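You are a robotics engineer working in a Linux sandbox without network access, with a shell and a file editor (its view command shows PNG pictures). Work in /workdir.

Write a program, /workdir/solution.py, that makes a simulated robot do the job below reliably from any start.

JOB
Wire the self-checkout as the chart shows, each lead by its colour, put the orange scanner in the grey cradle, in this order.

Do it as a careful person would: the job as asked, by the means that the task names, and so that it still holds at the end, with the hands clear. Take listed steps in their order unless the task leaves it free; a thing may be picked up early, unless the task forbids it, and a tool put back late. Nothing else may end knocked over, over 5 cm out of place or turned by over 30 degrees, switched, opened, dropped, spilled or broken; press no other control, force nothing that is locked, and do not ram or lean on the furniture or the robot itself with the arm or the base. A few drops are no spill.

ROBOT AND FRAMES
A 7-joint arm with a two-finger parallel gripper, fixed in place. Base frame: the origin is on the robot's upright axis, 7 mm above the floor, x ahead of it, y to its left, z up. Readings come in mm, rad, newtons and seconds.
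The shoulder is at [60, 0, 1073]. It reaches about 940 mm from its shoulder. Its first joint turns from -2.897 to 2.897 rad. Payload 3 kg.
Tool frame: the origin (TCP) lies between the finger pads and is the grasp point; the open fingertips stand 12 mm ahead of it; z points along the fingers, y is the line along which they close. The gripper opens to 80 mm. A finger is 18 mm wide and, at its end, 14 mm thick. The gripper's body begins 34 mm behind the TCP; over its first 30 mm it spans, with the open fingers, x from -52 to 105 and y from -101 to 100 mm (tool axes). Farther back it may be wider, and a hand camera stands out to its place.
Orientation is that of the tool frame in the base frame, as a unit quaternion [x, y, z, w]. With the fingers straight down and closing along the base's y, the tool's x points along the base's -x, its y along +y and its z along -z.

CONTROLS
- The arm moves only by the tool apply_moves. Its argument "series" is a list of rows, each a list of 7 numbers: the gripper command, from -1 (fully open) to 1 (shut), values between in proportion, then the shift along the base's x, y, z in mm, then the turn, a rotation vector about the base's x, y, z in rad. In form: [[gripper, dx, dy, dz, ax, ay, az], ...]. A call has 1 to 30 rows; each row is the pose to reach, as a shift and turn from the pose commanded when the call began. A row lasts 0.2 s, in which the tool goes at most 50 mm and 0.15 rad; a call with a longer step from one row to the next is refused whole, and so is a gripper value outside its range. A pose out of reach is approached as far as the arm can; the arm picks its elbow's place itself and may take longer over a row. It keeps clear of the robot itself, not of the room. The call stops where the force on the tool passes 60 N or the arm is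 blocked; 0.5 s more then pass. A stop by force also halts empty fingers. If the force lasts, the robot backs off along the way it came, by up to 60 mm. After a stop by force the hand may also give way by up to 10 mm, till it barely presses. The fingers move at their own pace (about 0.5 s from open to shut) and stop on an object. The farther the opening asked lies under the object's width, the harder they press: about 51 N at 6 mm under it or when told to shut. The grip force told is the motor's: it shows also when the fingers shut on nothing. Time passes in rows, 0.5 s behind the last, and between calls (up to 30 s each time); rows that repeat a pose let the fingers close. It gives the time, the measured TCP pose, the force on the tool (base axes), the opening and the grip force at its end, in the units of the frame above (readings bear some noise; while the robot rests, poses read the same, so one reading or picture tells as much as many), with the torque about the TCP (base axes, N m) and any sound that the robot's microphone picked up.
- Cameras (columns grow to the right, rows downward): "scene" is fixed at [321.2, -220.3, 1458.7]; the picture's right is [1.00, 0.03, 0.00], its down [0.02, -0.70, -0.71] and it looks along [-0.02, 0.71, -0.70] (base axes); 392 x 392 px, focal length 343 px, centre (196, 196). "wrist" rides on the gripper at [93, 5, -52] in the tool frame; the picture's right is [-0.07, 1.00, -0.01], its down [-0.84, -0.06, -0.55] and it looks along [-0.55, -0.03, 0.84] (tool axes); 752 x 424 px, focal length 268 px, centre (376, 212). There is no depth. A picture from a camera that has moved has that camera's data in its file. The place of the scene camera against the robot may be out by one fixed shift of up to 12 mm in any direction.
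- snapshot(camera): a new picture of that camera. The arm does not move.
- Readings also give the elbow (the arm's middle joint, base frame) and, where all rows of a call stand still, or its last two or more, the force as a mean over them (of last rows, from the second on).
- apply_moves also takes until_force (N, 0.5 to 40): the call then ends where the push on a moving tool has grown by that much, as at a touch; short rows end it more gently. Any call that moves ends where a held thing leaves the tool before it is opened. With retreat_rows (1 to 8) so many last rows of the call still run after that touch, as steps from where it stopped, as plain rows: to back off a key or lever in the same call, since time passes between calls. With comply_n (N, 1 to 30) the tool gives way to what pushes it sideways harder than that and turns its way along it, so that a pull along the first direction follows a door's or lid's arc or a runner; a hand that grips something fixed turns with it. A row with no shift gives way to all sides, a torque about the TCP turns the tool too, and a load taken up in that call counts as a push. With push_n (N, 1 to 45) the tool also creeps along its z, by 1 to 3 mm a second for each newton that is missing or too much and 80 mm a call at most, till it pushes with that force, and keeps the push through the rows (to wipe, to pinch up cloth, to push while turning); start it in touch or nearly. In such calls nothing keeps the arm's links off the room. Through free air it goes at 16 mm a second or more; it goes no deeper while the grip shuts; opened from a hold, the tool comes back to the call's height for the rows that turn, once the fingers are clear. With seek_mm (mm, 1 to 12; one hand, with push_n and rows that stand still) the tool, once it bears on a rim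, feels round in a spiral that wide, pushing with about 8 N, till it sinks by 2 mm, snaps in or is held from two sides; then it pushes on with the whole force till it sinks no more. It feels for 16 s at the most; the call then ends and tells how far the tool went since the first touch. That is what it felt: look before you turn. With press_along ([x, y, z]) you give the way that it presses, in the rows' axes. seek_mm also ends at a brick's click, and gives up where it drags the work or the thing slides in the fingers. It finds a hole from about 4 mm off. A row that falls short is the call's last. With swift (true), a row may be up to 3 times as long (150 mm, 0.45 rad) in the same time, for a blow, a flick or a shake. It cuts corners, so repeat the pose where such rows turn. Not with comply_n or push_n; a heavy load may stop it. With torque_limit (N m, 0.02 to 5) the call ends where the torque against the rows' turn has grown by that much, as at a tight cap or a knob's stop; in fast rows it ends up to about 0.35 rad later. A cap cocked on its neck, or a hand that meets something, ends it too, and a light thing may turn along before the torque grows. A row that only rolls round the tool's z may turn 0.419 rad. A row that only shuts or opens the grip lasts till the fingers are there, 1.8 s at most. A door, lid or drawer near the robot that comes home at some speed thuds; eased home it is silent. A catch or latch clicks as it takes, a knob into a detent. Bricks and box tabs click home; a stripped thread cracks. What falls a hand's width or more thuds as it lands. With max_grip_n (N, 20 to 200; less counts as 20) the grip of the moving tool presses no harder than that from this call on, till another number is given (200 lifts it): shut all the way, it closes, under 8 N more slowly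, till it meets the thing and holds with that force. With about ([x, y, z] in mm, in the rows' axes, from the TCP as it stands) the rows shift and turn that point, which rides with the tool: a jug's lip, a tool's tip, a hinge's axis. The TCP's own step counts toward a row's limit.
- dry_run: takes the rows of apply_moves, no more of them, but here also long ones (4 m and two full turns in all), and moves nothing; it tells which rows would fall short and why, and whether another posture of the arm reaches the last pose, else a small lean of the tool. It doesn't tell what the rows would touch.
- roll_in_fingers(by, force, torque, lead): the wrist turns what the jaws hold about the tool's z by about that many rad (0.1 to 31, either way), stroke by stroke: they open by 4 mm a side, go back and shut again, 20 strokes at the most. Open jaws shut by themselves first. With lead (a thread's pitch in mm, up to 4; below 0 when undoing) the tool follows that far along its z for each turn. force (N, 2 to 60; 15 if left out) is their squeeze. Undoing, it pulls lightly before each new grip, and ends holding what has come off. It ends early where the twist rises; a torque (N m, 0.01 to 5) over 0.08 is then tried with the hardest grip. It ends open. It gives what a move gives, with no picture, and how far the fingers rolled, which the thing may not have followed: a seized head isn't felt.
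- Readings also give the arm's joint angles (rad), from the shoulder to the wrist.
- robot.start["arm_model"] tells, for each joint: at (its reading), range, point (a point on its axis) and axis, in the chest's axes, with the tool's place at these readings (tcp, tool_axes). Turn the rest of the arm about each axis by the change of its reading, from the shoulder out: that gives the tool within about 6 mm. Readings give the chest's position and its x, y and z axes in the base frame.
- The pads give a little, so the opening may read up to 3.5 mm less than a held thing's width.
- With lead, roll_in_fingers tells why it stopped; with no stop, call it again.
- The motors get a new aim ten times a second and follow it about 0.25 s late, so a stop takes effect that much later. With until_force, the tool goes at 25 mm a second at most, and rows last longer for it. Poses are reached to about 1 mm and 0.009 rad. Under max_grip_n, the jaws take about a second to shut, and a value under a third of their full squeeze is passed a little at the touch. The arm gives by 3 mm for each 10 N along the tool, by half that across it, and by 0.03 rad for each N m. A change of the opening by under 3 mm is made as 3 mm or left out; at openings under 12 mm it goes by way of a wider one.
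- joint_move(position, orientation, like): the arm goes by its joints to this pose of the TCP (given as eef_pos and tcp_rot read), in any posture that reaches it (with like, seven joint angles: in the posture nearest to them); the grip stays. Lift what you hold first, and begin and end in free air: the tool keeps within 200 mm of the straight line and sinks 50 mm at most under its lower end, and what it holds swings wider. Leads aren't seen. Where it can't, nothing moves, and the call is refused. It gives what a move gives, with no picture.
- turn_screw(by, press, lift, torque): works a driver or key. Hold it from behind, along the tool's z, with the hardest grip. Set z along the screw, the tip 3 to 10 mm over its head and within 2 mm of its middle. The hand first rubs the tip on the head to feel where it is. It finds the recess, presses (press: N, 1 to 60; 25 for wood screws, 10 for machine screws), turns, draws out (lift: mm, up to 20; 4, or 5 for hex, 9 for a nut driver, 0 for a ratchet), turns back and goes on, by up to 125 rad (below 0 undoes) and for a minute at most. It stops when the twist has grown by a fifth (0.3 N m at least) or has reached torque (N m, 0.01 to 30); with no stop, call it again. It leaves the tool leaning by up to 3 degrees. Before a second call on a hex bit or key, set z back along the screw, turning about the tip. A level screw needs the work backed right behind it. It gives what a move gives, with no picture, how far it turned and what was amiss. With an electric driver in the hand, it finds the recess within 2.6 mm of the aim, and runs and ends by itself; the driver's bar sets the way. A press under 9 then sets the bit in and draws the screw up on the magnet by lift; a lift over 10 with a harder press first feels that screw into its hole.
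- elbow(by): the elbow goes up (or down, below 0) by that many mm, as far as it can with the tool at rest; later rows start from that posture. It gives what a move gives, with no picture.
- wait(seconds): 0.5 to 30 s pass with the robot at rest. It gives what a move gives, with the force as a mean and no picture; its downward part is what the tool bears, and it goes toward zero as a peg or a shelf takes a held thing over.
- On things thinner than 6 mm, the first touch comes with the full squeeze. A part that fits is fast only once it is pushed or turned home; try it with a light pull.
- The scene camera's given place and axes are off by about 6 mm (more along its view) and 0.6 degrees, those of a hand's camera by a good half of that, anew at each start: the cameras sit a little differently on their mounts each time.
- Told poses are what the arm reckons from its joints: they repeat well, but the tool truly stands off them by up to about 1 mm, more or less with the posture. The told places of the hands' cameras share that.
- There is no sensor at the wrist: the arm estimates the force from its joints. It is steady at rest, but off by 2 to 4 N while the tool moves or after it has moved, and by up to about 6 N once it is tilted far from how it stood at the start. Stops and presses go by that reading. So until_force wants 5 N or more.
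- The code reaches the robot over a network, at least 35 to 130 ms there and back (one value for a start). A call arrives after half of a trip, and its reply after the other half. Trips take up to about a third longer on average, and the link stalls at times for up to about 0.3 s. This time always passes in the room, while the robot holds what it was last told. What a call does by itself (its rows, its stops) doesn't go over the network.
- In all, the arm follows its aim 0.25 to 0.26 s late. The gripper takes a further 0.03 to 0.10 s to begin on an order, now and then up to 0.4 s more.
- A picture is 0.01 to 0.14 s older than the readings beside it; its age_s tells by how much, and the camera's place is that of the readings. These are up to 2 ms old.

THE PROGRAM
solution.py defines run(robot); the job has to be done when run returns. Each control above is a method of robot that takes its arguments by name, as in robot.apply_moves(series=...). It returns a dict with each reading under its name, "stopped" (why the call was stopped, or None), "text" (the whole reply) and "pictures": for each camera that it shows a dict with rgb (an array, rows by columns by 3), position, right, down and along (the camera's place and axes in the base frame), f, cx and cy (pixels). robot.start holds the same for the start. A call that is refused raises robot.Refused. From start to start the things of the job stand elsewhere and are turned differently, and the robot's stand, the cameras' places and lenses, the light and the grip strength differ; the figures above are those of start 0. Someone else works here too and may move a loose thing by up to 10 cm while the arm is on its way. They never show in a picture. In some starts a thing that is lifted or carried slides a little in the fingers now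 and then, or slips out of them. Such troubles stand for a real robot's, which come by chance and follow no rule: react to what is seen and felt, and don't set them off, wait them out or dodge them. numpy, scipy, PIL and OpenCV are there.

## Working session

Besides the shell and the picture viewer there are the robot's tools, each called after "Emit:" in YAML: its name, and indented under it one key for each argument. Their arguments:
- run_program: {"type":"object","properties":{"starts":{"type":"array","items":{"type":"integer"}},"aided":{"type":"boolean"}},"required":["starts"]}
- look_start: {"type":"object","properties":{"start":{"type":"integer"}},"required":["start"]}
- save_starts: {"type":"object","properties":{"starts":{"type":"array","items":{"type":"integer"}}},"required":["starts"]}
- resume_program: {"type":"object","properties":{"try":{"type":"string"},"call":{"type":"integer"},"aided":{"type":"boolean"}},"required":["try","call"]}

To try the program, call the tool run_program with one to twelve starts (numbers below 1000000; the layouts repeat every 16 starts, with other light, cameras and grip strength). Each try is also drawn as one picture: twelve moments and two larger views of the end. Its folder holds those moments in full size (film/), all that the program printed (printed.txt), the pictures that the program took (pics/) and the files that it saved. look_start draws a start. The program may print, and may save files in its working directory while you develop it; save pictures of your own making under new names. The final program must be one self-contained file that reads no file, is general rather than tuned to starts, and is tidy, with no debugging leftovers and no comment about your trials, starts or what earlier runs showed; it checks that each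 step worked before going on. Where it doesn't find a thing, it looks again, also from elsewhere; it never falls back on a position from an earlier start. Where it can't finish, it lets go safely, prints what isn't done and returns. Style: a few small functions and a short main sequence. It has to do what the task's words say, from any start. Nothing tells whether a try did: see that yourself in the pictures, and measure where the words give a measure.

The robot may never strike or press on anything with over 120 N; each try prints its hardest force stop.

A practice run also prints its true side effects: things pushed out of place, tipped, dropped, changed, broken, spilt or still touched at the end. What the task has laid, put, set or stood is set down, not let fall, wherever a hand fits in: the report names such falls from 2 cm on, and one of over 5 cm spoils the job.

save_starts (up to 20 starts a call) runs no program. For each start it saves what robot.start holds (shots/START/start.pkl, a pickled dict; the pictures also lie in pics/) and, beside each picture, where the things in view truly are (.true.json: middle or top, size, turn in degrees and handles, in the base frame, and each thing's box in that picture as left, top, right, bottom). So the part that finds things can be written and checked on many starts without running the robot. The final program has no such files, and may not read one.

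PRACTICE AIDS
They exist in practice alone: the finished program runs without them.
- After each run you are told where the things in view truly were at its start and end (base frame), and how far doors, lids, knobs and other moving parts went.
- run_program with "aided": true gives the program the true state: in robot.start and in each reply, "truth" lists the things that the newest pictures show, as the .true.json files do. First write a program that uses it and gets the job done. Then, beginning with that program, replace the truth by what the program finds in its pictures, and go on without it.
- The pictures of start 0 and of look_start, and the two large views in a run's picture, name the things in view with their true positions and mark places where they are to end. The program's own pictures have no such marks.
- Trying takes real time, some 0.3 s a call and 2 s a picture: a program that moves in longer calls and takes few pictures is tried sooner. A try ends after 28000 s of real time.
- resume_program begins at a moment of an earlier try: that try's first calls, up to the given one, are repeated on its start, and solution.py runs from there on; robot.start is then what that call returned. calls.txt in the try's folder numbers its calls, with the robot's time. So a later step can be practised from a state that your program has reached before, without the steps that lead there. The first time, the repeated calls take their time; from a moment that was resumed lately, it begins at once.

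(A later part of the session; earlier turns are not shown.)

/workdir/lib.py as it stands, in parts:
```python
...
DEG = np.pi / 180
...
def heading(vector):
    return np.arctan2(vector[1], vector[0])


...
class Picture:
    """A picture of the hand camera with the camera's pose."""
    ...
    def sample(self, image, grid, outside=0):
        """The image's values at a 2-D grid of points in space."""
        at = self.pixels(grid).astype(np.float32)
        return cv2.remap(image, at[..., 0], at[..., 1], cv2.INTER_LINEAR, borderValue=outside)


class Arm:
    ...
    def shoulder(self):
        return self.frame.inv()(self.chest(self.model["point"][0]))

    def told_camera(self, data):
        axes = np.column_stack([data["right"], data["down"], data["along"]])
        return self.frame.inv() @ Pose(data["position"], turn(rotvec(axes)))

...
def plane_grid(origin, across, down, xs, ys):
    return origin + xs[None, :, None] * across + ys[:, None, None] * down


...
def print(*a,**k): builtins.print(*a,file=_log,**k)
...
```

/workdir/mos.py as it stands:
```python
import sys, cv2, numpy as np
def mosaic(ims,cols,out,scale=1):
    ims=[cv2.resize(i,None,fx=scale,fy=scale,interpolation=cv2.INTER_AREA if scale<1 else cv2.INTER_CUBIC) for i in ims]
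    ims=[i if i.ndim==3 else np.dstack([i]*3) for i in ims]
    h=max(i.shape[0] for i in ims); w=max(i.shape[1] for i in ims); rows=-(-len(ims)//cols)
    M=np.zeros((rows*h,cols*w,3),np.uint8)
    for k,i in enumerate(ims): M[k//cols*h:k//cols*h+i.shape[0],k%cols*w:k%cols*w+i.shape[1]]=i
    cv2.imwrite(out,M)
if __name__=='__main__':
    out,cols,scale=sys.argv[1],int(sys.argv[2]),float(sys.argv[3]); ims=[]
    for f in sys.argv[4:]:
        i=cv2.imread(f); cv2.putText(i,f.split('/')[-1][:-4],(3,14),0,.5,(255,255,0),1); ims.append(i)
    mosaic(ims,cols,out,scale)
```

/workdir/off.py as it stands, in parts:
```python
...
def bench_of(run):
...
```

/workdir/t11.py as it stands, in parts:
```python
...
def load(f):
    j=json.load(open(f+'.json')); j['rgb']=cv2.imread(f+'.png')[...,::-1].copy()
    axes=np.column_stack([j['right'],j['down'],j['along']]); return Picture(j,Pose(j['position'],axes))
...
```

```bash
cd /workdir && cat src/f_plan.py src/e_bench.py
```

```text
# ---------------------------------------------------------------- where the hand fits

FINGERTIP = 12
FINGER = np.vstack([lattice((-9, 0, 9), np.linspace(inner, outer, 3), [z]) for z, inner, outer in
                    ((12, 0, 14), (7, 0, 14), (2, 0, 15), (-4, 0, 16), (-10, 0, 17), (-22, 10, 27), (-34, 20, 36))])
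PALM = np.vstack([lattice(np.linspace(-31, 31, 9), np.linspace(-102, 102, 18), (-34, -50)),
                  lattice((-31, 31), np.linspace(-102, 102, 12), (-70, -95)),
                  lattice((-52, -42), (-30, 0, 30), (-40, -60, -90)),
                  lattice((50, 70, 90, 106), (-32, -10, 10, 32), (-42, -70))])

PINCH = 20  # the opening round a cable

# The tool's pose on a thing. The fingers go down by entry farther along it, comb other cables
# aside, shut, and draw it along its length by each of draws, out from under those cables.
Hold = namedtuple("Hold", "tool opening entry draws")


def fingers(opening):
    right = FINGER + opening / 2 * Y
    return np.vstack([right, right * [1, -1, 1]])


def tips_at(place, height, R):
    """The tool's pose over the place, with the fingers' lowest point at that height."""
    return Pose([place[0], place[1], height - (FINGER @ R.T)[:, 2].min()], R)


def fits(poses, opening, boxes, margin=2):
    """Whether the hand keeps clear of the boxes in all these poses."""
    points = np.vstack([pose(np.vstack([fingers(opening), PALM])) for pose in poses])
    return all((abs(pose.inv()(points)) - half).max(1).min() > margin for pose, half in boxes)


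def way_down(pose):
    return [pose.shifted(up * Z) for up in (0, 10, 20, 45, 80)]


def workable(arm, *poses):
    """Whether the arm can go down to each pose, and from one to the other without unwinding its wrist."""
    return (all(abs(arm.bearing_and_roll(pose)[1]) < 158 * DEG for pose in poses)
            and abs(arm.swing(poses[0], poses[-1])) < 215 * DEG
            and arm.reaches(*(pose.shifted(up * Z) for pose in poses for up in (0, 85))))


def finger_places(scene, colour, thing):
    """Yields cost, place along the thing, the tips' height and the rest of a hold, by the cables that lie there."""
    length, width, _ = HALF[colour]
    clutter, others, nose = scene.clutter(colour, thing), scene.clutter(colour), length + TIP[colour] + 4

    @cache
    def beside(along, opening):
        ys = np.linspace(width + 2, opening / 2 + 15, 9)
        return scene.cover(clutter, thing(lattice(along + np.linspace(-11, 11, 12), np.r_[ys, -ys], [0])))

    @cache
    def across(rear, front):
        top = lattice(np.linspace(rear, front, 30), np.linspace(3 - width, width - 3, 7), [HALF[colour][2]])
        return scene.cover(others, thing(top), 0)

    if colour == SCANNER:
        alongs, heights, slacks, entries = (-10, 0, -22), (12.5,), (8, 4), (0, -15, 15, -30, 30, -45, 45, -60, 70)
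    else:
        alongs, heights, slacks, entries = (-3, -8, 1), (1.2, 4.7), (6, 3), (0, -12, 12, -24, 24)
    for along, height, slack, entry in product(alongs, heights, slacks, entries):
        opening, down = 2 * (width + slack), along + entry
        cost = (beside(down, opening) + 0.3 * beside(along, opening)) * (400 if height < 4 else 70)
        cost += 400 * across(down - 11, down + 11) + 7 * abs(entry) / length
        cost += 3 * alongs.index(along) + 12 * heights.index(height) + 4 * slacks.index(slack)
        draws = [along - nose] * bool(down < nose and across(down, nose))
        draws += [along + length] * bool(colour == SCANNER and down > -length and across(-length, down))
        yield cost + 10 * len(draws), along, height, (opening, entry, draws)


def hand_turns(arm, colour, thing, goal):
    """Yields cost and the tool's axes on the thing, where the arm reaches it here and at the goal."""
    tilts = [(0, tilt) for tilt in (0, 10, 18, 28)] + [(180, -tilt) for tilt in (0, 10, 18) if colour != SCANNER]
    for side, tilt in tilts:
        tool = Pose(10 * Z - 4 * X, hand(side * DEG, tilt * DEG))
        if workable(arm, thing @ tool, goal @ tool):
            yield 0.4 * abs(abs(tilt) - 10) + abs(arm.swing(thing @ tool, goal @ tool)) / (8 * DEG), tool.R


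def plan_hold(scene, colour, thing, goal, tries):
    """The best way to hold the thing and bring it to the goal, or None; after many tries a poorer way will do."""
    boxes, (_, width, half_height) = scene.obstacles(thing), HALF[colour]
    limit = 35 + 6 * tries - 30 * scene.bench.tries_at(thing.p)
    places = [place for place in finger_places(scene, colour, thing) if place[0] < limit]
    options = product(hand_turns(scene.bench.arm, colour, thing, goal), places)
    for (_, R), (cost, along, height, rest) in sorted(options, key=lambda pair: pair[0][0] + pair[1][0]):
        hold = Hold(tips_at([along, 0], height - half_height, R), *rest)
        here = way_down(thing @ hold.tool.shifted(hold.entry * X))
        here += [pose for draw in [0, *hold.draws] for pose in way_down(thing @ hold.tool.shifted(draw * X))]
        if fits(here, hold.opening, boxes, 3) and fits([goal @ hold.tool], 2 * width + 5, boxes, 1):
            print("HOLD", colour, round(cost), along, height, *rest, "side", round(R[0, 0]), "tilt", round(np.arccos(-R[2, 2]) / DEG))  # DEV
            return hold
    return None


def pinches(scene, colour, ends):
    """Yields cost and pose where the fingers can take a cable, the plug that it tows and the length left behind."""
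    clutter, others, ys = scene.clutter(), scene.clutter(colour), np.linspace(9, PINCH / 2 + 15, 7)
    for cable, plug in ends:
        for at, skew in product(range(2, len(cable) - 2), (0, -25, 25)):
            spot = Pose(cable[at], turn((heading(cable[at - 2] - cable[at + 2]) + skew * DEG) * Z))
            crowd = (scene.cover(clutter, spot(lattice(np.linspace(-11, 11, 8), np.r_[ys, -ys], [0])))
                     + scene.cover(others, spot(lattice(np.linspace(-20, 20, 16), (-6, 0, 6), [0]))))
            strands = sum(norm(strand[:25] - spot.p).min() < 12 for strand, _ in ends if strand is not cable)
            cost = 500 * crowd + 40 * strands + 1.2 * at + 0.2 * abs(skew) + 30 * scene.bench.tries_at(spot.p)
            yield cost, spot, plug, CABLE_LENGTH - at * CABLE_STEP - norm(plug - cable[0]) - 20


def pulls(scene, colour, plug, pinched):
    """Shifts of a pinched place on the cable, those first that bring the plug best into the open."""
    shifts = np.array([turn(way * DEG * Z) @ X * far for way in range(0, 360, 15) for far in (50, 80, 120, 170, 230, 300)])
    ends = pinched + shifts
    towed = ends + (plug - ends) * np.minimum(norm(plug - pinched) / norm(plug - ends), 1)[:, None]
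    room, clutter = lattice(*[np.linspace(-40, 40, 21)] * 2, [0]), scene.clutter(colour) + 0.3 * scene.clutter()
    cost = sum(scene.awkwardness(places) + 200 * scene.cover(clutter, places[:, None] + room)
               + np.maximum(40 - norm(places - plug), 0) for places in (towed, (towed + plug + shifts) / 2))
    for twin in scene.things[colour]:
        if 10 < norm(twin.p - plug) < 60:  # it follows a pull along the lead, but not one across it
            cost += np.maximum(110 - abs(twin.inv()(plug + shifts)[:, 1]), 0)
    order = np.argsort(cost + 0.25 * norm(shifts) + 0.4 * scene.awkwardness(ends))
    return shifts[order][ends[order, 1] > scene.bench.edge + 30]


def plan_drag(scene, colour, ends):
    """Where the fingers take a lead and where they leave it, to tow one of its ends into the open."""
    bench, boxes = scene.bench, scene.obstacles()
    anchors = [bench.seat(socket)(-25 * X) for socket in bench.filled(colour)]
    for cost, spot, plug, slack in sorted(pinches(scene, colour, ends), key=lambda way: way[0]):
        for tilt, side in product((0, 15, -15, 28), (0, np.pi)):
            R = hand(heading(spot.R[:, 0]) + side, tilt * DEG)
            start = tips_at(spot.p - 9 * R[:, 2], 0.5, R)
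            if not (fits(way_down(start), PINCH, boxes, 3) and workable(bench.arm, start)):
                continue
            for shift in pulls(scene, colour, plug, spot.p):
                end = start.shifted(shift)
                if (all(norm(end.p - anchor) < slack for anchor in anchors) and fits(way_down(end), PINCH, boxes)
                        and fits([start.shifted(shift / 2)], 5, bench.housings) and workable(bench.arm, start, end)):
                    print("DRAG", colour, round(cost), "slack", round(slack), spot.p[:2].round(), shift[:2].round(), "tilt", tilt)  # DEV
                    return start, end
    raise Trouble(f"there is no room for the hand at the {colour} lead")


def shoves(scene, scanner):
    """Yields cost, point of contact, outward normal there and the shift, for ways to push the scanner into the open."""
    length, width, _ = HALF[SCANNER]
    contacts = [(15 * abs(part), [part * length, side * width, 0], side * Y) for side in (-1, 1) for part in (0, -0.9, 0.9)]
    contacts += [(10, [end * length, 0, 0], end * X) for end in (-1, 1)]
    body = scanner(lattice(np.linspace(-length, length, 7), (3 - width, 0, width - 3), [0]))
    room = scanner(lattice(np.linspace(-length, length, 20), np.linspace(-width - 25, width + 25, 20), [0]))
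    clutter, boxes = scene.clutter(SCANNER), scene.obstacles(scanner)
    for (cost, contact, normal), veer, far in product(contacts, (0, -18, 18, -35, 35), (45, 70, 100)):
        shift = turn(veer * DEG * Z) @ scanner.R @ -normal * far
        swept = np.vstack([body + part * shift for part in (0.25, 0.5, 0.75, 1, 1.25)])
        cost += scene.awkwardness(scanner(contact) + shift) + 200 * (swept[:, 1].min() < scene.bench.edge)
        cost += 0.1 * far + 0.2 * abs(veer) + 150 * scene.cover(clutter, room + shift) + 30 * scene.bench.tries_at(scanner(contact))
        cost += 15 * sum((abs(pose.inv()(swept)) < half).all(1).any() for pose, half in boxes + scene.bench.housings)
        yield cost, scanner(contact), scanner.R @ normal, shift


def plan_shove(scene, scanner):
    """Where the shut fingers begin and end a push that frees the scanner."""
    bench, boxes = scene.bench, scene.obstacles(scanner)
    yaws = [heading(scanner.R[:, 0]) + quarter * 90 * DEG for quarter in (1, 3, 0, 2)] + [90 * DEG, -90 * DEG]
    for cost, contact, normal, shift in sorted(shoves(scene, scanner), key=lambda way: way[0]):
        for tilt, yaw in product((0, 15, 25, 35), yaws):
            start = tips_at(contact, 8, hand(yaw, tilt * DEG))
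            tips = start(fingers(0))
            start = start.shifted((2.5 - ((tips[tips[:, 2] < 2 * HALF[SCANNER][2]] - contact) @ normal).min()) * normal)
            path = [start.shifted(part * shift) for part in (0, 0.3, 0.6, 1)]
            if fits(way_down(start), 0, boxes) and fits(path, 0, bench.housings) and workable(bench.arm, start, path[-1]):
                print("SHOVE", round(cost), scanner.inv()(contact), shift, "yaw", round(yaw / DEG), "tilt", tilt)  # DEV
                return start, path[-1]
    raise Trouble("there is no room for the hand at the scanner")


# ---------------------------------------------------------------- the bench

# Room to keep out of, by the socket it is measured from: half width, front, back, height.
HOUSINGS = (("printer", 49, 0, 130, 84), ("printer", 45, 30, 125, 106), ("reader", 34, 0, 130, 56),
            ("port 3", 103, 0, 130, 64), ("port 3", 95, 8, 122, 68), ("port 3", 300, 160, 300, 280),
            ("card terminal", 34, 0, 115, 52), ("router", 55, 0, 85, 46), ("router", 43, 66, 80, 150))
CRADLE_FROM_READER = np.array([0, 65.5, 16])
HOVER = 100
CABLE_LENGTH, CABLE_STEP = 530, 8


class Bench:
    """What has been measured of the work place, and which sockets are filled."""

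    def __init__(self, arm):
        find_bench(arm)
        self.arm, self.sockets = arm, dict(zip(SOCKETS, survey(arm)))
        self.wiring, self.plugged, self.scanner_in, self.touched = {}, {}, False, []
        self.housings = [(Pose([self.sockets[name][0], (front + back) / 2, 0]), np.array([half, (back - front) / 2, top]))
                         for name, half, front, back, top in HOUSINGS]
        self.look_down(0, -270, 330)
        picture, ys = arm.look(), np.arange(-30, -420, -2.0)
        top = picture.sample(picture.rgb, plane_grid(0, X, Y, np.arange(-320, 320, 2.0), ys))
        self.palette = Palette(top[ys > -270])
        beyond = (abs(self.palette.tints(top)) > 0.2) | ~top.any(2)
        self.edge = ys[np.argmax((beyond.mean(1) > 0.6) | (ys == ys[-1]))]
        self.scene = self.overview = Scene(self)
        self.feel_table()

    def feel_table(self):
        """Put the frame's origin at the height where the fingertips meet the table."""
        arm, spot = self.arm, self.scene.free_spot(LEADS[0], [0, -150], -90 * DEG)
        touch = Pose([*spot.p[:2], FINGERTIP], hand(-90 * DEG))
        arm.grip(0)
        arm.travel(touch.shifted(HOVER * Z))
        arm.go(touch.shifted(28 * Z))
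        if arm.move(touch.shifted(6 * Z), step=5, until_force=7):
            arm.move(touch.shifted(-7 * Z), step=1, until_force=6)
        error = arm.pose.p[2] - FINGERTIP
        print("TABLE", error, "edge", self.edge, "hues", self.palette.hues / DEG % 360)  # DEV
        if abs(error) < 3:
            arm.frame = arm.frame.shifted(error * Z)
            arm.camera_fix = arm.camera_fix.shifted(-error * arm.mount.R[2])
        arm.go(touch.shifted(HOVER * Z))

    def look_down(self, x, y, height):
        """Bring the camera over that point, or as near as it gets, on the robot's side of the hand."""
        for part, tilt in product((1, 0.8, 0.6), (15, 22, 8, 0)):
            pose = self.arm.aimed(np.array([part * x, min(y, -120), height]), hand(-90 * DEG, tilt * DEG), 0)
            if self.arm.reaches(pose):
                break
        self.arm.travel(pose)

    def view(self):
        return View(self.arm.look(), self.palette)

    def search(self, colour, count=1):
        """Look over the table, from one place after another, till so many loose things of a colour show."""
        scenes = []
        for x, y in ((0, -220), (-250, -220), (250, -220)):
            self.look_down(x, y, 330)
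            scenes.append(Scene(self))
            if len(scenes[-1].things[colour]) >= count:
                break
        self.scene = self.overview = max(scenes, key=lambda scene: len(scene.things[colour]))
        return self.scene

    def look_closer(self, colour, thing):
        """Look anew from just above a thing; gives its pose if it is still there."""
        self.look_down(thing.p[0], thing.p[1] - 25, 210)
        self.scene = Scene(self)
        near = [other for other in self.scene.things[colour] if norm(other.p - thing.p) < 25]
        return min(near, key=lambda other: norm(other.p - thing.p), default=None)

    def filled(self, colour):
        return [socket for socket, lead in self.plugged.items() if lead == colour]

    def empty(self, colour):
        return [socket for socket, lead in self.wiring.items() if lead == colour and socket not in self.plugged]

    def tries_at(self, place):
        """How often the fingers have gone down about there to tow or push something."""
        return sum(norm((place - earlier)[:2]) < 20 for earlier in self.touched)

    def seat(self, socket):
        """The pose of a plug that is home."""
        return Pose(self.sockets[socket] - HALF["red"][0] * Y, turn(90 * DEG * Z))

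    def cradled(self):
        """The pose of the scanner in its cradle."""
        return Pose(self.sockets["reader"] + CRADLE_FROM_READER + HALF[SCANNER][2] * Z, turn(90 * DEG * Z))


class Scene:
    """The loose things and the cables in a new picture."""

    def __init__(self, bench):
        self.bench, self.view = bench, bench.view()
        self.picture, masks = self.view.picture, self.view.masks
        for socket, colour in bench.plugged.items():
            masks[colour] = self.without(masks[colour], colour, bench.seat(socket))
        self.things = {colour: self.view.find(colour, bench.edge)[:1 if colour == SCANNER else 2] for colour in HUES}
        ys = self.picture.on_level(np.dstack(np.indices(masks[SCANNER].shape)[::-1]), 0)[..., 1]
        self.masks = {colour: mask * (ys > bench.edge + 4) * (ys < 0) for colour, mask in masks.items()}
        dev_scene(self)  # DEV

    def without(self, mask, colour, thing):
        outline = cv2.convexHull(np.int32(np.rint(self.picture.pixels(thing(corners(HALF[colour] + 1.5))))))
        return cv2.fillConvexPoly(mask.copy(), outline, 0)

    def obstacles(self, but=None):
        """Boxes round all that the hand must not meet."""
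        bodies = [(colour, thing) for colour in HUES for thing in self.things[colour]
                  if not but or norm(thing.p - but.p) > 8]
        bodies += [(colour, self.bench.seat(socket)) for socket, colour in self.bench.plugged.items()]
        return (self.bench.housings + [(pose, HALF[colour] - 1) for colour, pose in bodies]
                + [(pose, np.array([26, 4, 3])) for _, pose in bodies])

    def clutter(self, colour=None, thing=None):
        """A mask of all cables and things, but for this thing's body or, with no thing, all of this colour."""
        masks = [mask for other, mask in self.masks.items() if other != colour]
        if thing is not None:
            masks.append(self.without(self.masks[colour], colour, thing))
        return np.float32(np.max(masks, 0) > 0.6)

    def cover(self, mask, points, unseen=0.5):
        """How much of each set of points the mask covers."""
        return self.picture.sample(mask, np.array(points, ndmin=3), unseen).mean(1).squeeze()

    def awkwardness(self, places):
        """How far these places lie outside the part of the table where the hand has room all round."""
        x, y = places[..., 0], places[..., 1]
        return np.maximum(np.maximum(y + 120, self.bench.edge + 70 - y), 0) + np.maximum(abs(x) - 340, 0)

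    def free_spot(self, colour, wish, yaw, thing=None):
        """A pose on the table near the wish, with room round it for the fingers."""
        length, width, _ = HALF[colour] + 25
        patch = lattice(np.linspace(-length, length, 21), np.linspace(-width, width, 15), [6]) @ turn(yaw * Z).T
        places = lattice(np.arange(-420, 421, 15), np.arange(self.bench.edge + 70, -length - 60, 15), [0])
        clutter = self.clutter(colour, thing) if thing else self.clutter()
        cost = 2500 * self.cover(clutter, places[:, None] + patch) + norm(places[:, :2] - wish)
        return lying(colour, places[cost.argmin()], yaw)

    def trace(self, colour, plug):
        """Points along the cable from a plug's back, as far as it shows on the table."""
        mask = cv2.GaussianBlur(np.maximum(self.masks[colour], 0.3 * self.clutter(colour)), (0, 0), 1.5)
        kinks, curves, _ = lattice(np.linspace(-0.6, 0.6, 13), np.linspace(-0.24, 0.24, 13), [0]).T
        points, way = [self.picture.on_level(self.picture.pixels(plug(-20 * X)), 3)], heading(-plug.R[:, 0])
        while len(points) * CABLE_STEP < CABLE_LENGTH:
            ways = way + kinks[:, None] + curves[:, None] * np.arange(9)
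            ahead = points[-1] + np.cumsum(np.dstack([np.cos(ways), np.sin(ways), 0 * ways]), 1) * CABLE_STEP / 2
            scores = self.cover(mask, ahead, 0) - 0.1 * abs(kinks) - 0.3 * abs(curves)
            if scores.max() < 0.2:
                break
            points.append(ahead[scores.argmax(), 1])
            way = ways[scores.argmax(), 2]
        return np.array(points)


def wiring_on_line(colours):
    """The wiring, if a line of colour names crosses each of the chart's wires at both its ends; else None."""
    runs = [(colour, np.mean([at for at, _ in run])) for colour, run in groupby(enumerate(colours), lambda item: item[1])
            if colour]
    names, at = [colour for colour, _ in runs], np.array([at for _, at in runs])
    if len(runs) != 8 or not set(names[2:6]) == set(names[:2] + names[6:]) == set(LEADS):
        return None
    places = np.interp(at, at[[0, 1, 6, 7]], SOCKET_SPACING[[0, 1, 7, 8]])
    off = abs(places[:, None] - SOCKET_SPACING)
    return tuple(zip(np.take(SOCKETS, off.argmin(1)).tolist(), names)) if off.min(1).max() < 14 else None


def read_chart(bench):
    """The colour of the lead for each socket, as most lines across the chart tell it."""
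    bench.arm.grip(80)
    for x, tilt in ((0, 30), (60, 38), (-60, 38), (0, 45)):
        pose = bench.arm.aimed(np.array([x, 150, 110]), hand(-90 * DEG, -tilt * DEG), 330)
        if not bench.arm.reaches(pose):
            continue
        bench.arm.travel(pose)
        view, votes = bench.view(), Counter()
        for yaw in np.arange(-16, 17, 4) * DEG:
            lines = plane_grid(200 * Y, turn(yaw * Z) @ X, Z, np.arange(-260.0, 260), np.arange(40, 200, 2.0))
            shown = np.array([cv2.blur(view.shows(colour, lines), (3, 1)) for colour in LEADS])
            votes.update(map(wiring_on_line, np.where(shown.max(0) > 0.8, np.take(LEADS, shown.argmax(0)), "").tolist()))
        del votes[None]
        print("CHART", votes.most_common(2))  # DEV
        if votes.total() >= 3:
            return dict(votes.most_common(1)[0][0])
    raise Trouble("the chart could not be read")
```

```bash
cd /workdir && cat src/d_see.py src/dev_log.py && cat sm seg mk ed.py && sed -n 1,40p src/c_survey.py
```

```text
# ---------------------------------------------------------------- seeing plugs and the scanner

# Things go by their colour. Each has its x along its length, a plug's toward its metal tip.
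SCANNER = "orange"
LEADS = ("blue", "yellow", "red", "green")
HUES = {"blue": 110, "yellow": 293, "red": 350, "green": 232, "orange": 328}
HALF = dict(zip(HUES, np.array([(16, 8.5, 7), (16, 9, 6), (16, 9, 6), (16, 9, 6), (52, 22, 13)])))
TIP = {"blue": 13, "yellow": 9, "red": 9, "green": 9, "orange": 0}
TIP_TOP = {"blue": 4, "yellow": 3, "red": 3, "green": 3, "orange": 2}  # where the colour ends on the front
SURE = 0.45  # the least match of a thing that is there


def lattice(xs, ys, zs):
    return np.array(list(product(xs, ys, zs)), float)


def corners(half):
    return lattice(*np.outer(half, (-1, 1)))


def lying(colour, place, yaw):
    return Pose([place[0], place[1], HALF[colour][2]], turn(yaw * Z))


def chroma(rgb):
    """Hue and strength of colour as one complex number, whatever the brightness."""
    red, green, blue = np.moveaxis(np.float32(rgb), -1, 0)
    return (red - green + 1j * (blue - green)) / ((red + green + blue) / 3 + 15)


class Palette:
    """The colours of the table and the things in today's light, learnt from pixels of the table top."""

    def __init__(self, pixels):
        self.table, self.hues = np.median(pixels, (0, 1)), np.array(list(HUES.values())) * DEG
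        tints = self.tints(pixels)
        tints = tints[abs(tints) > 0.45]
        for _ in range(4):
            nearest = abs(wrap(np.angle(tints)[:, None] - self.hues)).argmin(1)
            self.hues = np.angle([tints[nearest == k].sum() + np.exp(1j * hue) for k, hue in enumerate(self.hues)])

    def tints(self, rgb):
        return chroma(rgb) - chroma(self.table)

    def masks(self, rgb):
        """For each colour, how far (0 to 1) each pixel has it."""
        tints = self.tints(cv2.GaussianBlur(rgb, (0, 0), 0.8))
        off = abs(wrap(np.angle(tints) - np.float32(self.hues)[:, None, None]))
        fits = (off == off.min(0)) & (off < 40 * DEG)
        return {colour: np.float32(np.clip(abs(tints) / (0.24 if colour == "blue" else 0.38) - 0.5, 0, 1) * fit)
                for colour, fit in zip(HUES, fits)}


@cache
def edge_points(colour):
    """Along a body's rounded edges: the rounding's centre and radius, the direction and the two faces."""
    edges = []
    for axis, a, b in product(range(3), (-1, 1), (-1, 1)):
        line, first, second = np.roll(np.eye(3), -axis, 0) * [[1], [a], [b]]
        corner = first + second
        for part in (np.linspace(-0.7, 0.7, 9), (-0.65, -0.5, 0.5, 0.65), (-0.4, 0, 0.4))[axis]:
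            radius = 7 if colour == SCANNER else 2 + 2 * corner[0]
            centre = (part * line + corner) * HALF[colour] - radius * corner
            if corner[0] > 0 > corner[2]:
                centre, radius = [HALF[colour][0], centre[1], TIP_TOP[colour]], 0
            edges.append((centre, [radius] * 3, line, first, second))
    return np.swapaxes(edges, 0, 1)


class View:
    """A picture sorted into the things' colours."""

    def __init__(self, picture, palette):
        self.picture, self.masks = picture, palette.masks(picture.rgb)

    def shows(self, colour, points):
        return self.picture.sample(self.masks[colour], points)

    def match(self, colour, places, axes, sharp=False):
        """How well the thing's outline fits the picture in each of many poses (1 at best)."""
        def shown(local, image=self.masks[colour]):
            return np.float32(self.picture.sample(image, local @ axes.transpose(0, 2, 1) + places[:, None]))

        def step(by, *image):
            return shown(centres + (radii - by) * out, *image) - shown(centres + (radii + by) * out, *image)

        centres, radii, lines, first, second = edge_points(colour)
        rays = np.einsum("nji,nj->ni", axes, self.picture.pose.p - places)[:, None] - centres
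        out = np.cross(lines, rays)
        faces = np.sign((rays * first).sum(2)) + np.sign((rays * second).sum(2))
        outline, crease = (faces == 0) * norm(out), (faces > 0) * (radii[:, 0] == 0)
        out *= (np.sign((out * (first + second)).sum(2)) / norm(out))[..., None]
        score = np.average(step(1) + step(3), 1, outline) / 2
        if sharp:
            abrupt = norm(step(0.35, self.picture.rgb)) / (norm(step(1.2, self.picture.rgb)) + 15)
            return 0.3 * score + 0.9 * (np.minimum(abrupt, 1) * (outline + crease)).sum(1) / ((outline + crease).sum(1) + 6)
        if colour == SCANNER:
            return score
        cable, beyond = (shown(lattice(end * np.array([19, 22, 25, 28]), [0], [0])).mean(1) for end in (-1, 1.2))
        body = shown(lattice([-10, -5, 0, 5, 10], [-3, 3], [0])).mean(1)
        return 0.75 * score + 0.25 * (cable - 0.5 * beyond) + 0.5 * (body - 1)

    def fit(self, colour, pose, spread=(3, 3, 0, 0, 0, 0.1), sharp=False):
        """The best pose near the given one, and its match; spread is along and about the thing's axes."""
        noise, mean, scatter = np.random.default_rng(0), np.zeros(6), np.eye(6)
        count, rounds = (600, 14) if sharp else (100, 6)
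        for _ in range(rounds):
            trials = noise.multivariate_normal(mean, scatter, count) * np.sign(spread)
            shifts, turns = np.hsplit(trials * spread, 2)
            scores = self.match(colour, pose(shifts), pose.R @ Rotation.from_rotvec(turns).as_matrix(), sharp)
            best = trials[np.argsort(0.003 * norm(trials) ** 2 - scores)[:count // 10]]
            mean, scatter = best.mean(0), (best - mean).T @ (best - mean) / len(best)
        shift, twist = np.split(mean * spread, 2)
        return pose @ Pose(shift, turn(twist)), scores.max()

    def find(self, colour, edge):
        """The poses of that colour's things between the table's edge and the devices, the surest first."""
        half = HALF[colour]
        grid = plane_grid(half[2] * Z, X, Y, np.arange(-650, 650, half[1] / 4), np.arange(edge + 4, 0, half[1] / 4))
        cover = cv2.blur(self.shows(colour, grid), (7, 7))
        seeds = grid[::2, ::2][cover[::2, ::2] > 0.7][:400]
        if not len(seeds):
            return []
        yaws, found, kept = np.arange(0, 360, 15) * DEG, [], []
        scores = np.array([self.match(colour, seeds, np.tile(turn(yaw * Z), (len(seeds), 1, 1))) for yaw in yaws])
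        while scores.max() > 0.15 and len(found) < 8:
            way, seed = np.unravel_index(scores.argmax(), scores.shape)
            found.append(self.fit(colour, lying(colour, seeds[seed], yaws[way]), [half[1] / 3] * 2 + [0, 0, 0, 0.15]))
            scores[np.ix_(abs(wrap(yaws - yaws[way])) < 0.8, norm(seeds - seeds[seed]) < 1.3 * half[1])] = 0
        for pose, score in sorted(found, key=lambda item: -item[1]):
            if score > SURE and pose.p[1] < -8 and all((abs(other.inv()(pose.p)) > 1.6 * half).any() for other in kept):
                pose.score = score  # DEV
                kept.append(pose)
        return kept

import time, pickle
np.set_printoptions(precision=2, suppress=True, linewidth=160)
import builtins
_log=open('log.txt','w',buffering=1)
def print(*a,**k): builtins.print(*a,file=_log,**k)
import os
RES=eval(open('/workdir/resume.txt').read()) if os.path.exists('/workdir/resume.txt') else None
if RES: RES['cal']=pickle.load(open('/workdir/runs/'+RES['run']+'/cal.pkl','rb'))
def dev_resume(arm):
    if not RES: return
    fp,fR,cp,cR,S,table,hues,edge=RES['cal'][:8]; st=RES['cal'][8]
    arm.mount=Pose(st['eef_pos'],Rotation.from_quat(st['tcp_rot']).as_matrix()).inv()@arm.told_camera(st['pictures']['wrist'])
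    arm.frame=Pose(fp,fR); arm.camera_fix=Pose(cp,cR); arm.opening=0 if arm.reading['grip_force']>10 else arm.width
    b=Bench.__new__(Bench); b.arm=arm; b.sockets=S; b.edge=edge; b.touched=[]; b.scanner_in=False
    b.wiring=dict(zip([s for s in SOCKETS if s!='port 3'],'red yellow red yellow green blue green blue'.split()))
    b.plugged={SOCKETS[int(k)]:b.wiring[SOCKETS[int(k)]] for k in RES['in']}
    b.housings=[(Pose([S[name][0],(front+back)/2,0]),np.array([half,(back-front)/2,top])) for name,half,front,back,top in HOUSINGS]
    b.palette=Palette.__new__(Palette); b.palette.table=table; b.palette.hues=hues
    pickle.dump(RES['cal'],open('cal.pkl','wb'))
    for k,c in enumerate(RES.get('steps',[])):
        try: step(b,c,k) if c in undone(b) else 0
        except Trouble as t: print('Trying again:',t); free_hand(b)
    exec(RES.get('code',''),globals(),dict(b=b,arm=arm)); b.look_down(0,-220,330); dev_end(b,b.wiring,b.scanner_in)
    return True
class Logged:
    def __init__(s, robot):
        s.r=robot; s.start={**(RES['cal'][8] if RES else {}),**{k:v for k,v in robot.start.items() if not RES or k!='pictures'}}; s.Refused=robot.Refused; s.n=0; s.truth=robot.start.get('truth'); s.quiet=False
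    def __getattr__(s, name):
        def call(**kw):
            t0=time.time()
            try: r=getattr(s.r,name)(**kw)
            except s.r.Refused as e:
                print('   REFUSED',name,e,kw if name!='apply_moves' else ''); raise
            s.n+=1
            if r.get('truth'): s.truth=r['truth']
            if name in('snapshot',): print(f'   #{s.n} snap {kw["camera"]} {r.get("taken")}')
            elif name=='dry_run': print(r['text'])
            else:
                known=('t:','eef_pos','tcp_rot','force:','ft_torque','grip_','joint','elbow','chest','mean force')
                extra=[l for l in r['text'].split('\n') if not l.startswith(known)]
                print(f'   #{s.n} {name[:5]} t={r["t"]} ({time.time()-t0:.1f}) p={np.round(s.arm.frame.inv()(r["eef_pos"]),1).tolist()} F={np.round(r["force"]@s.arm.frame.R,1).tolist()} r={np.round(rotvec(s.arm.frame.R.T@Rotation.from_quat(r["tcp_rot"]).as_matrix()@s.arm.aim.R.T@s.arm.frame.R)/DEG,1).tolist() if RES else ""} w={r["grip_width"]}/{r["grip_force"]}',{k:v for k,v in kw.items() if k not in("series","position","orientation","like","press_along")},len(kw.get('series',[])),*extra)
            return r
        return call
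def dev_true(arm,colour):
    out=[]
    for t in arm.robot.truth or []:
        if t['name'] in (colour+' plug',colour+' scanner'):
            y=(t['yaw']+90)*DEG-heading(arm.frame.R[:,0]); R=turn(y*Z)
            out.append((Pose(arm.frame.inv()(t['centre'])+{'blue':-1.5,'orange':0}.get(colour,.5)*R[:,0],R),t))
    return out
def dev_truth(arm,tag,colour,pose,score):
    T=dev_true(arm,colour); s=f'  ~{tag} {colour} at {pose.p.round(1).tolist()} pitch {np.arcsin(pose.R[2,0])/DEG:.1f} score {score:.2f}'
    if T:
        p,t=min(T,key=lambda a:norm(a[0].p-pose.p)); s+=f" true-off {pose.inv()(p.p).round(1).tolist()} dyaw {wrap(heading(p.R[:,0])-heading(pose.R[:,0]))/DEG:.0f} tilt {t['tilt']} h {t['foot_top_z'][1]-t['foot_top_z'][0]:.0f}"
    print(s)
def dev_scene(scene):
    print('  scene',*[f"{c[0]}({t.p[0]:.0f},{t.p[1]:.0f},{heading(t.R[:,0])/DEG:.0f}/{t.score*100:.0f})" for c in HUES for t in scene.things[c]])
_kept=[]
def dev_keep(arm,view,tag,colour,expected):
    _kept.append((tag,arm.robot.n,colour,arm.pose.p,arm.pose.R,expected.p,expected.R,[(a.p,a.R,t) for a,t in dev_true(arm,colour)])); pickle.dump(_kept,open('kept.pkl','wb'))
def dev_cal(bench):
    arm=bench.arm; pickle.dump((arm.frame.p,arm.frame.R,arm.camera_fix.p,arm.camera_fix.R,bench.sockets,bench.palette.table,bench.palette.hues,bench.edge,dict(arm.robot.start)),open('cal.pkl','wb'))
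def dev_end(bench,wiring,done):
    arm=bench.arm; Scene(bench)
    for k,c in wiring.items(): dev_truth(arm,'END '+k,c,bench.seat(k),0)
    dev_truth(arm,'END cradle',SCANNER,bench.cradled(),0)
    print('RESULT',len(bench.plugged),done,arm.reading['t']); builtins.print('RESULT',len(bench.plugged),done)
#!/usr/bin/env python3
# compact story of runs
import sys,re
for run in sys.argv[1:]:
    out=[];n=0
    for l in open(run+'/log.txt'):
        m=re.match(r' +#(\d+)',l); n=int(m[1]) if m else n
        if m:
            for k in ('pop','thud','crack'):
                if k in l: out.append('<'+k+'>')
            f=re.search(r'passed its limit at (\d+)',l)
            if f: out.append(f'<STOP {f[1]}N #{n}>')
            if 'out of reach' in l: out.append('<reach>')
        elif re.match(r'NEXT|WIDTH|ROCK|SLID|ONTOP|HOLD|SHOVE|PUSH|Trying|CRADLE|RESULT|SETDOWN|DRAG|FETCH|ROLL|Not done| +REFUSED',l):
            l=re.sub(r'np.float64\((.*?)\)',r'\1',l.strip())
            if not l.startswith('CRADLE'): l=re.sub(r'-?\d+\.\d*',lambda m:str(round(float(m[0]))),l)
            l=re.sub(r' +',' ',l).replace('[ ','[').replace(' ]',']').replace('Trying again: ',f'!#{n} ').replace(' []','').replace('side 1 tilt ','A').replace('side -1 tilt ','B').replace('the ','').replace('card ','')
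            l=re.sub(r'^HOLD \w+','H',l); l=re.sub(r' [67]\](.*) t \d+',r']\1',l); l=l.replace('NEXT',f'#{n}')
            if l.startswith('PUSH'): l='ok' if l.endswith('1') else l
            out.append(l[:64])
    print(run.split('/')[-1],' | '.join(out))
#!/bin/bash
# seg run_start first last
awk -v a=$2 -v b=$3 'match($0,/^ +#[0-9]+/){n=substr($0,RSTART,RLENGTH); gsub(/[ #]/,"",n); n+=0} n>=a&&n<=b' /workdir/runs/*${1%_*}_start${1#*_}/log.txt | /workdir/lg | sed -E "s/apply t=[0-9.]+ //; s/ t=[0-9.]+//; s/'until_force': /uf/; s/changed by as much as was asked//; s/^ +//" | cut -c1-${4:-170}
#!/bin/bash
cd /workdir; cat src/a_base.py src/b_arm.py src/c_survey.py src/d_see.py src/e_bench.py src/f_plan.py src/g_act.py src/dev_log.py > solution.py; cp solution.py lib.py; sed -i "s/^_log=open.*/import sys; _log=sys.stdout/" lib.py; python3 -c "import lib"
def sub(path,a,b,new):
    path='/workdir/src/'+path+'.py'; s=open(path).read(); i=s.index(a); j=s.index(b,i) if b else len(s); open(path,'w').write(s[:i]+new+s[j:])
def rep(path,a,b):
    path='/workdir/src/'+path+'.py'; s=open(path).read(); assert a in s,(path,a); open(path,'w').write(s.replace(a,b))
# ---------------------------------------------------------------- the row of devices

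SOCKETS = ("printer", "reader", "port 1", "port 2", "port 3", "port 4", "port 5", "card terminal", "router")
SOCKET_SPACING = np.array([-345, -200, -80, -40, 0, 40, 80, 200, 345])  # about where to search
SOCKET_HEIGHT, DIGIT_HEIGHT = 30, 50


def plane_grid(origin, across, down, xs, ys):
    return origin + xs[None, :, None] * across + ys[:, None, None] * down


def digit_spots(picture):
    """Pixels of small lime spots on a dark ground."""
    rgb = cv2.GaussianBlur(picture.rgb.astype(np.float32), (0, 0), 1)
    red, green, blue = cv2.split(rgb)
    lime = cv2.morphologyEx(np.maximum(np.minimum(green, 1.4 * red) - blue, 0), cv2.MORPH_TOPHAT, np.ones((21, 21)))
    count, labels, stats, centres = cv2.connectedComponentsWithStats(np.uint8((lime > 32) & (green > 0.75 * red)))
    spots, usual = [], np.median(green)
    for (x, y, w, h, area), centre in zip(stats[1:], centres[1:]):
        around = green[max(y - 4, 0):y + h + 4, max(x - 4, 0):x + w + 4]
        if 4 <= area < 900 and max(w, h) < 50 and np.percentile(around, 45) < 0.62 * usual:
            spots.append(centre)
    return np.reshape(spots, (-1, 2))


def bench_from_digits(picture):
    """The bench frame, roughly, from the computer's five evenly spaced port numbers; or None."""
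    eye = picture.pose.p
    spots = picture.on_level(digit_spots(picture), eye[2] - 1) - eye
    best, least = None, 0.03
    for first, last in combinations(spots, 2):
        span = norm(last - first)
        gaps = norm(np.linspace(first, last, 5)[:, None] - spots) / span
        row, misfit = spots[gaps.argmin(1)], gaps.min(1).max()
        middle = row.mean(0) * np.ptp(SOCKET_SPACING[2:7]) / span
        if misfit < least and 100 < norm(middle) < 900:
            right = (last - first) * np.sign(np.cross(last - first, middle)[2])
            best, least = Pose(eye + middle - DIGIT_HEIGHT * Z, turn(heading(right) * Z)), misfit
    return best
```

```bash
cd /workdir && cat tv.py pv.py off.py && ls runs | tail -30
```

```text
# tv.py run_start first last [cols mm/px]: rectified overview pictures, labelled by call
from off import *
import re,sys
ims=[]; cols=int(sys.argv[1]); res=float(sys.argv[2])
for a in sys.argv[3:]:
    r,rng=(a+':0-9999').split(':')[:2]; k,s=r.split('_'); lo,hi=map(int,rng.split('-')); r=f'runs/{int(k):03d}_start{s}'
    b=bench_of(r); n=0; high=False; acted=True
    for l in open(r+'/log.txt'):
        m=re.match(r' +#(\d+)',l); n=int(m[1]) if m else n
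        m=re.search(r'joint.*p=\[(.*?)\]',l)
        if m: p=eval(m[1]); high=p[2]>230 and abs(p[0])<30
        if re.match('HOLD|DRAG|SHOVE',l): acted=True
        if re.search('came down on|no longer where|cable alone',l): acted=False
        if l.startswith('  scene') and high and acted and lo<=n<=hi:
            acted=False; p=pic(b,n); i=p.sample(p.rgb,plane_grid(0,X,Y,np.arange(-500,500,res),np.arange(25,-335,-res)))[...,::-1].copy()
            cv2.putText(i,f'{s}:{n}',(3,i.shape[0]-5),0,.5,(255,255,255),2); ims.append(i)
print(len(ims)); mosaic(ims[:48],cols,'v/a.png',1)
# pv.py cols scale run:n,n run:n ... : the wrist pictures at or before those calls
import sys,os,cv2,pf,glob
from mos import mosaic
ims=[]
for a in sys.argv[3:]:
    r,ns=a.split(':'); k,s=r.split('_')
    for n in map(int,ns.split(',')):
        n,f=pf.file(glob.glob(f'runs/{int(k):03d}_start{s}*')[0],n)
        i=cv2.imread(f)[:370].copy(); cv2.putText(i,f'{s}:{n}',(3,24),0,.8,(255,255,255),2); ims.append(i)
mosaic(ims,int(sys.argv[1]),'v/a.png',float(sys.argv[2]))
# offline bench from a run's cal.pkl and pictures
from lib import *
import lib,pf,pickle,json,glob,types
from mos import mosaic
def bench_of(run):
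    n=int(run.split('start')[1].split('_')[0]); f=f'shots/{n%16}/start.pkl'
    c=pickle.load(open(run+'/cal.pkl','rb')); fp,fR,cp,cR,S,table,hues,edge=c[:8]
    st=c[8] if len(c)>8 else pickle.load(open(f,'rb'))
    arm=Arm(types.SimpleNamespace(start=st,truth=None)); arm.frame=Pose(fp,fR); arm.camera_fix=Pose(cp,cR)
    b=Bench.__new__(Bench); b.arm=arm; b.sockets=S; b.plugged={}; b.edge=edge; b.run=run
    b.housings=[(Pose([S[name][0],(front+back)/2,0]),np.array([half,(back-front)/2,top])) for name,half,front,back,top in HOUSINGS]
    b.palette=Palette.__new__(Palette); b.palette.table=table; b.palette.hues=hues
    return b
def pic(b,n):
    f=pf.file(b.run,n)[1][:-4]; j=json.load(open(f+'.json')); j['rgb']=cv2.imread(f+'.png')[...,::-1].copy()
    return Picture(j,b.arm.told_camera(j)@b.arm.camera_fix)
def scene_of(b,n):
    p=pic(b,n); b.arm.look=lambda:p; return Scene(b)
018_start49
019_start49
020_start49
021_start49
022_start49
023_start33
023_start53
023_start57
023_start58
023_start59
023_start60
023_start61
023_start62
023_start63
023_start71
024_start62
025_start62
026_start57
027_start62
028_start64
028_start65
028_start66
028_start67
028_start68
028_start72
028_start78
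028_start86
028_start89
028_start95
029_start95
```

```bash
cd /workdir && python3 tv.py 3 1.9 28_64 28_67:0-9999
```

```text
32
```

View /workdir/v/a.png

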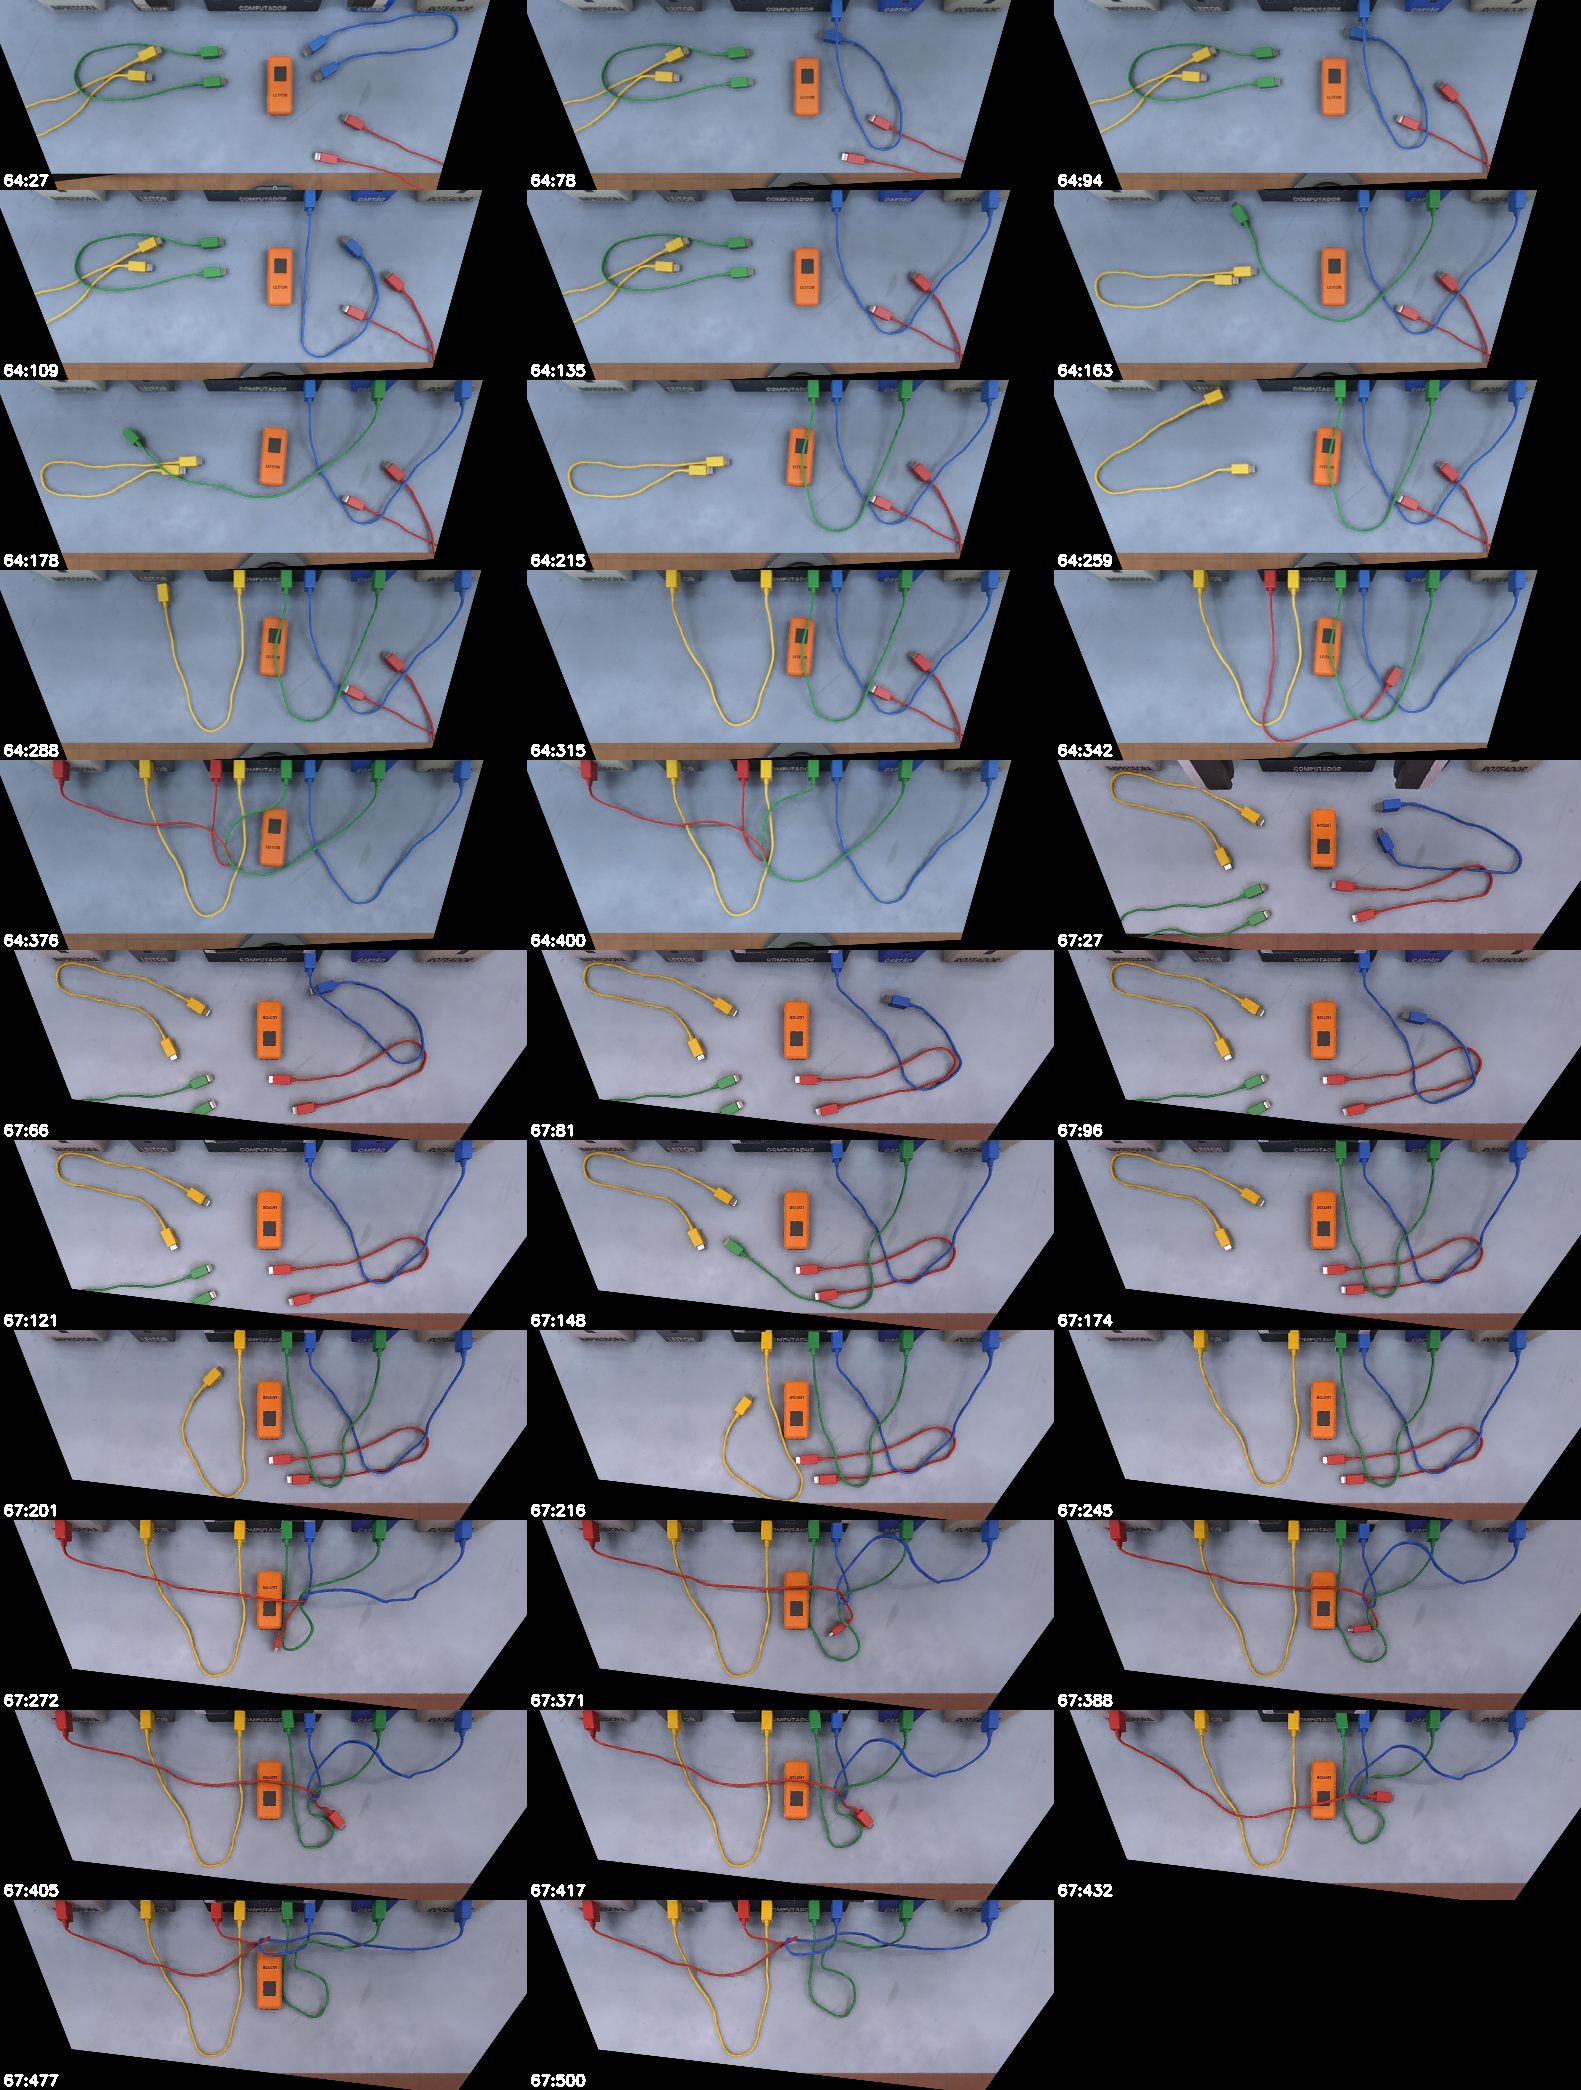

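```bash
cd /workdir && cat > t14.py <<'E'
from off import *
import os
best={}
for r in sorted(glob.glob('runs/*_start*')):
    n=int(r.split('start')[1].split('_')[0])
    if os.path.exists(r+'/cal.pkl') and len(pickle.load(open(r+'/cal.pkl','rb')))>8 and int(r[5:8]) in (14,23,28,13,12,11,10): best[n%16]=r
ims=[]
for k in sorted(best):
    r=best[k]; b=bench_of(r); st=b.arm.robot.start; d=st['pictures']['scene']
    p=Picture(d,b.arm.told_camera(d))
    i=p.sample(p.rgb,plane_grid(0,X,Y,np.arange(-680,680,2.6),np.arange(30,-350,-2.6)))[...,::-1].copy()
    cv2.putText(i,f'{k}:{r[5:]}',(3,i.shape[0]-5),0,.4,(255,255,255),1); ims.append(i)
    print(k,r,b.arm.shoulder.round(),round(heading(b.arm.frame.R[:,0])/DEG),b.edge)
mosaic(ims,3,'v/a.png',1)
E
python3 t14.py
```

```text
0 runs/028_start64 [ 102. -632.  339.] -47 -304.0
1 runs/028_start65 [ -56. -598.  334.] -44 -306.0
2 runs/028_start66 [ -51. -635.  332.] -40 -306.0
3 runs/028_start67 [  11. -710.  331.] -51 -306.0
4 runs/028_start68 [  74. -631.  333.] -50 -306.0
5 runs/023_start53 [  11. -717.  333.] -45 -306.0
6 runs/028_start86 [  14. -564.  326.] -91 -304.0
7 runs/023_start71 [  70. -673.  340.] -46 -306.0
8 runs/028_start72 [ 128. -728.  331.] -46 -306.0
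9 runs/028_start89 [  96. -605.  331.] -43 -306.0
10 runs/023_start58 [ 130. -700.  330.] -44 -306.0
11 runs/023_start59 [ 116. -571.  323.] -42 -306.0
12 runs/023_start60 [  78. -679.  336.] -43 -306.0
13 runs/023_start61 [ 126. -705.  335.] -49 -308.0
14 runs/028_start78 [ -51. -566.  327.] -46 -306.0
15 runs/028_start95 [  74. -658.  323.] -41 -306.0
```

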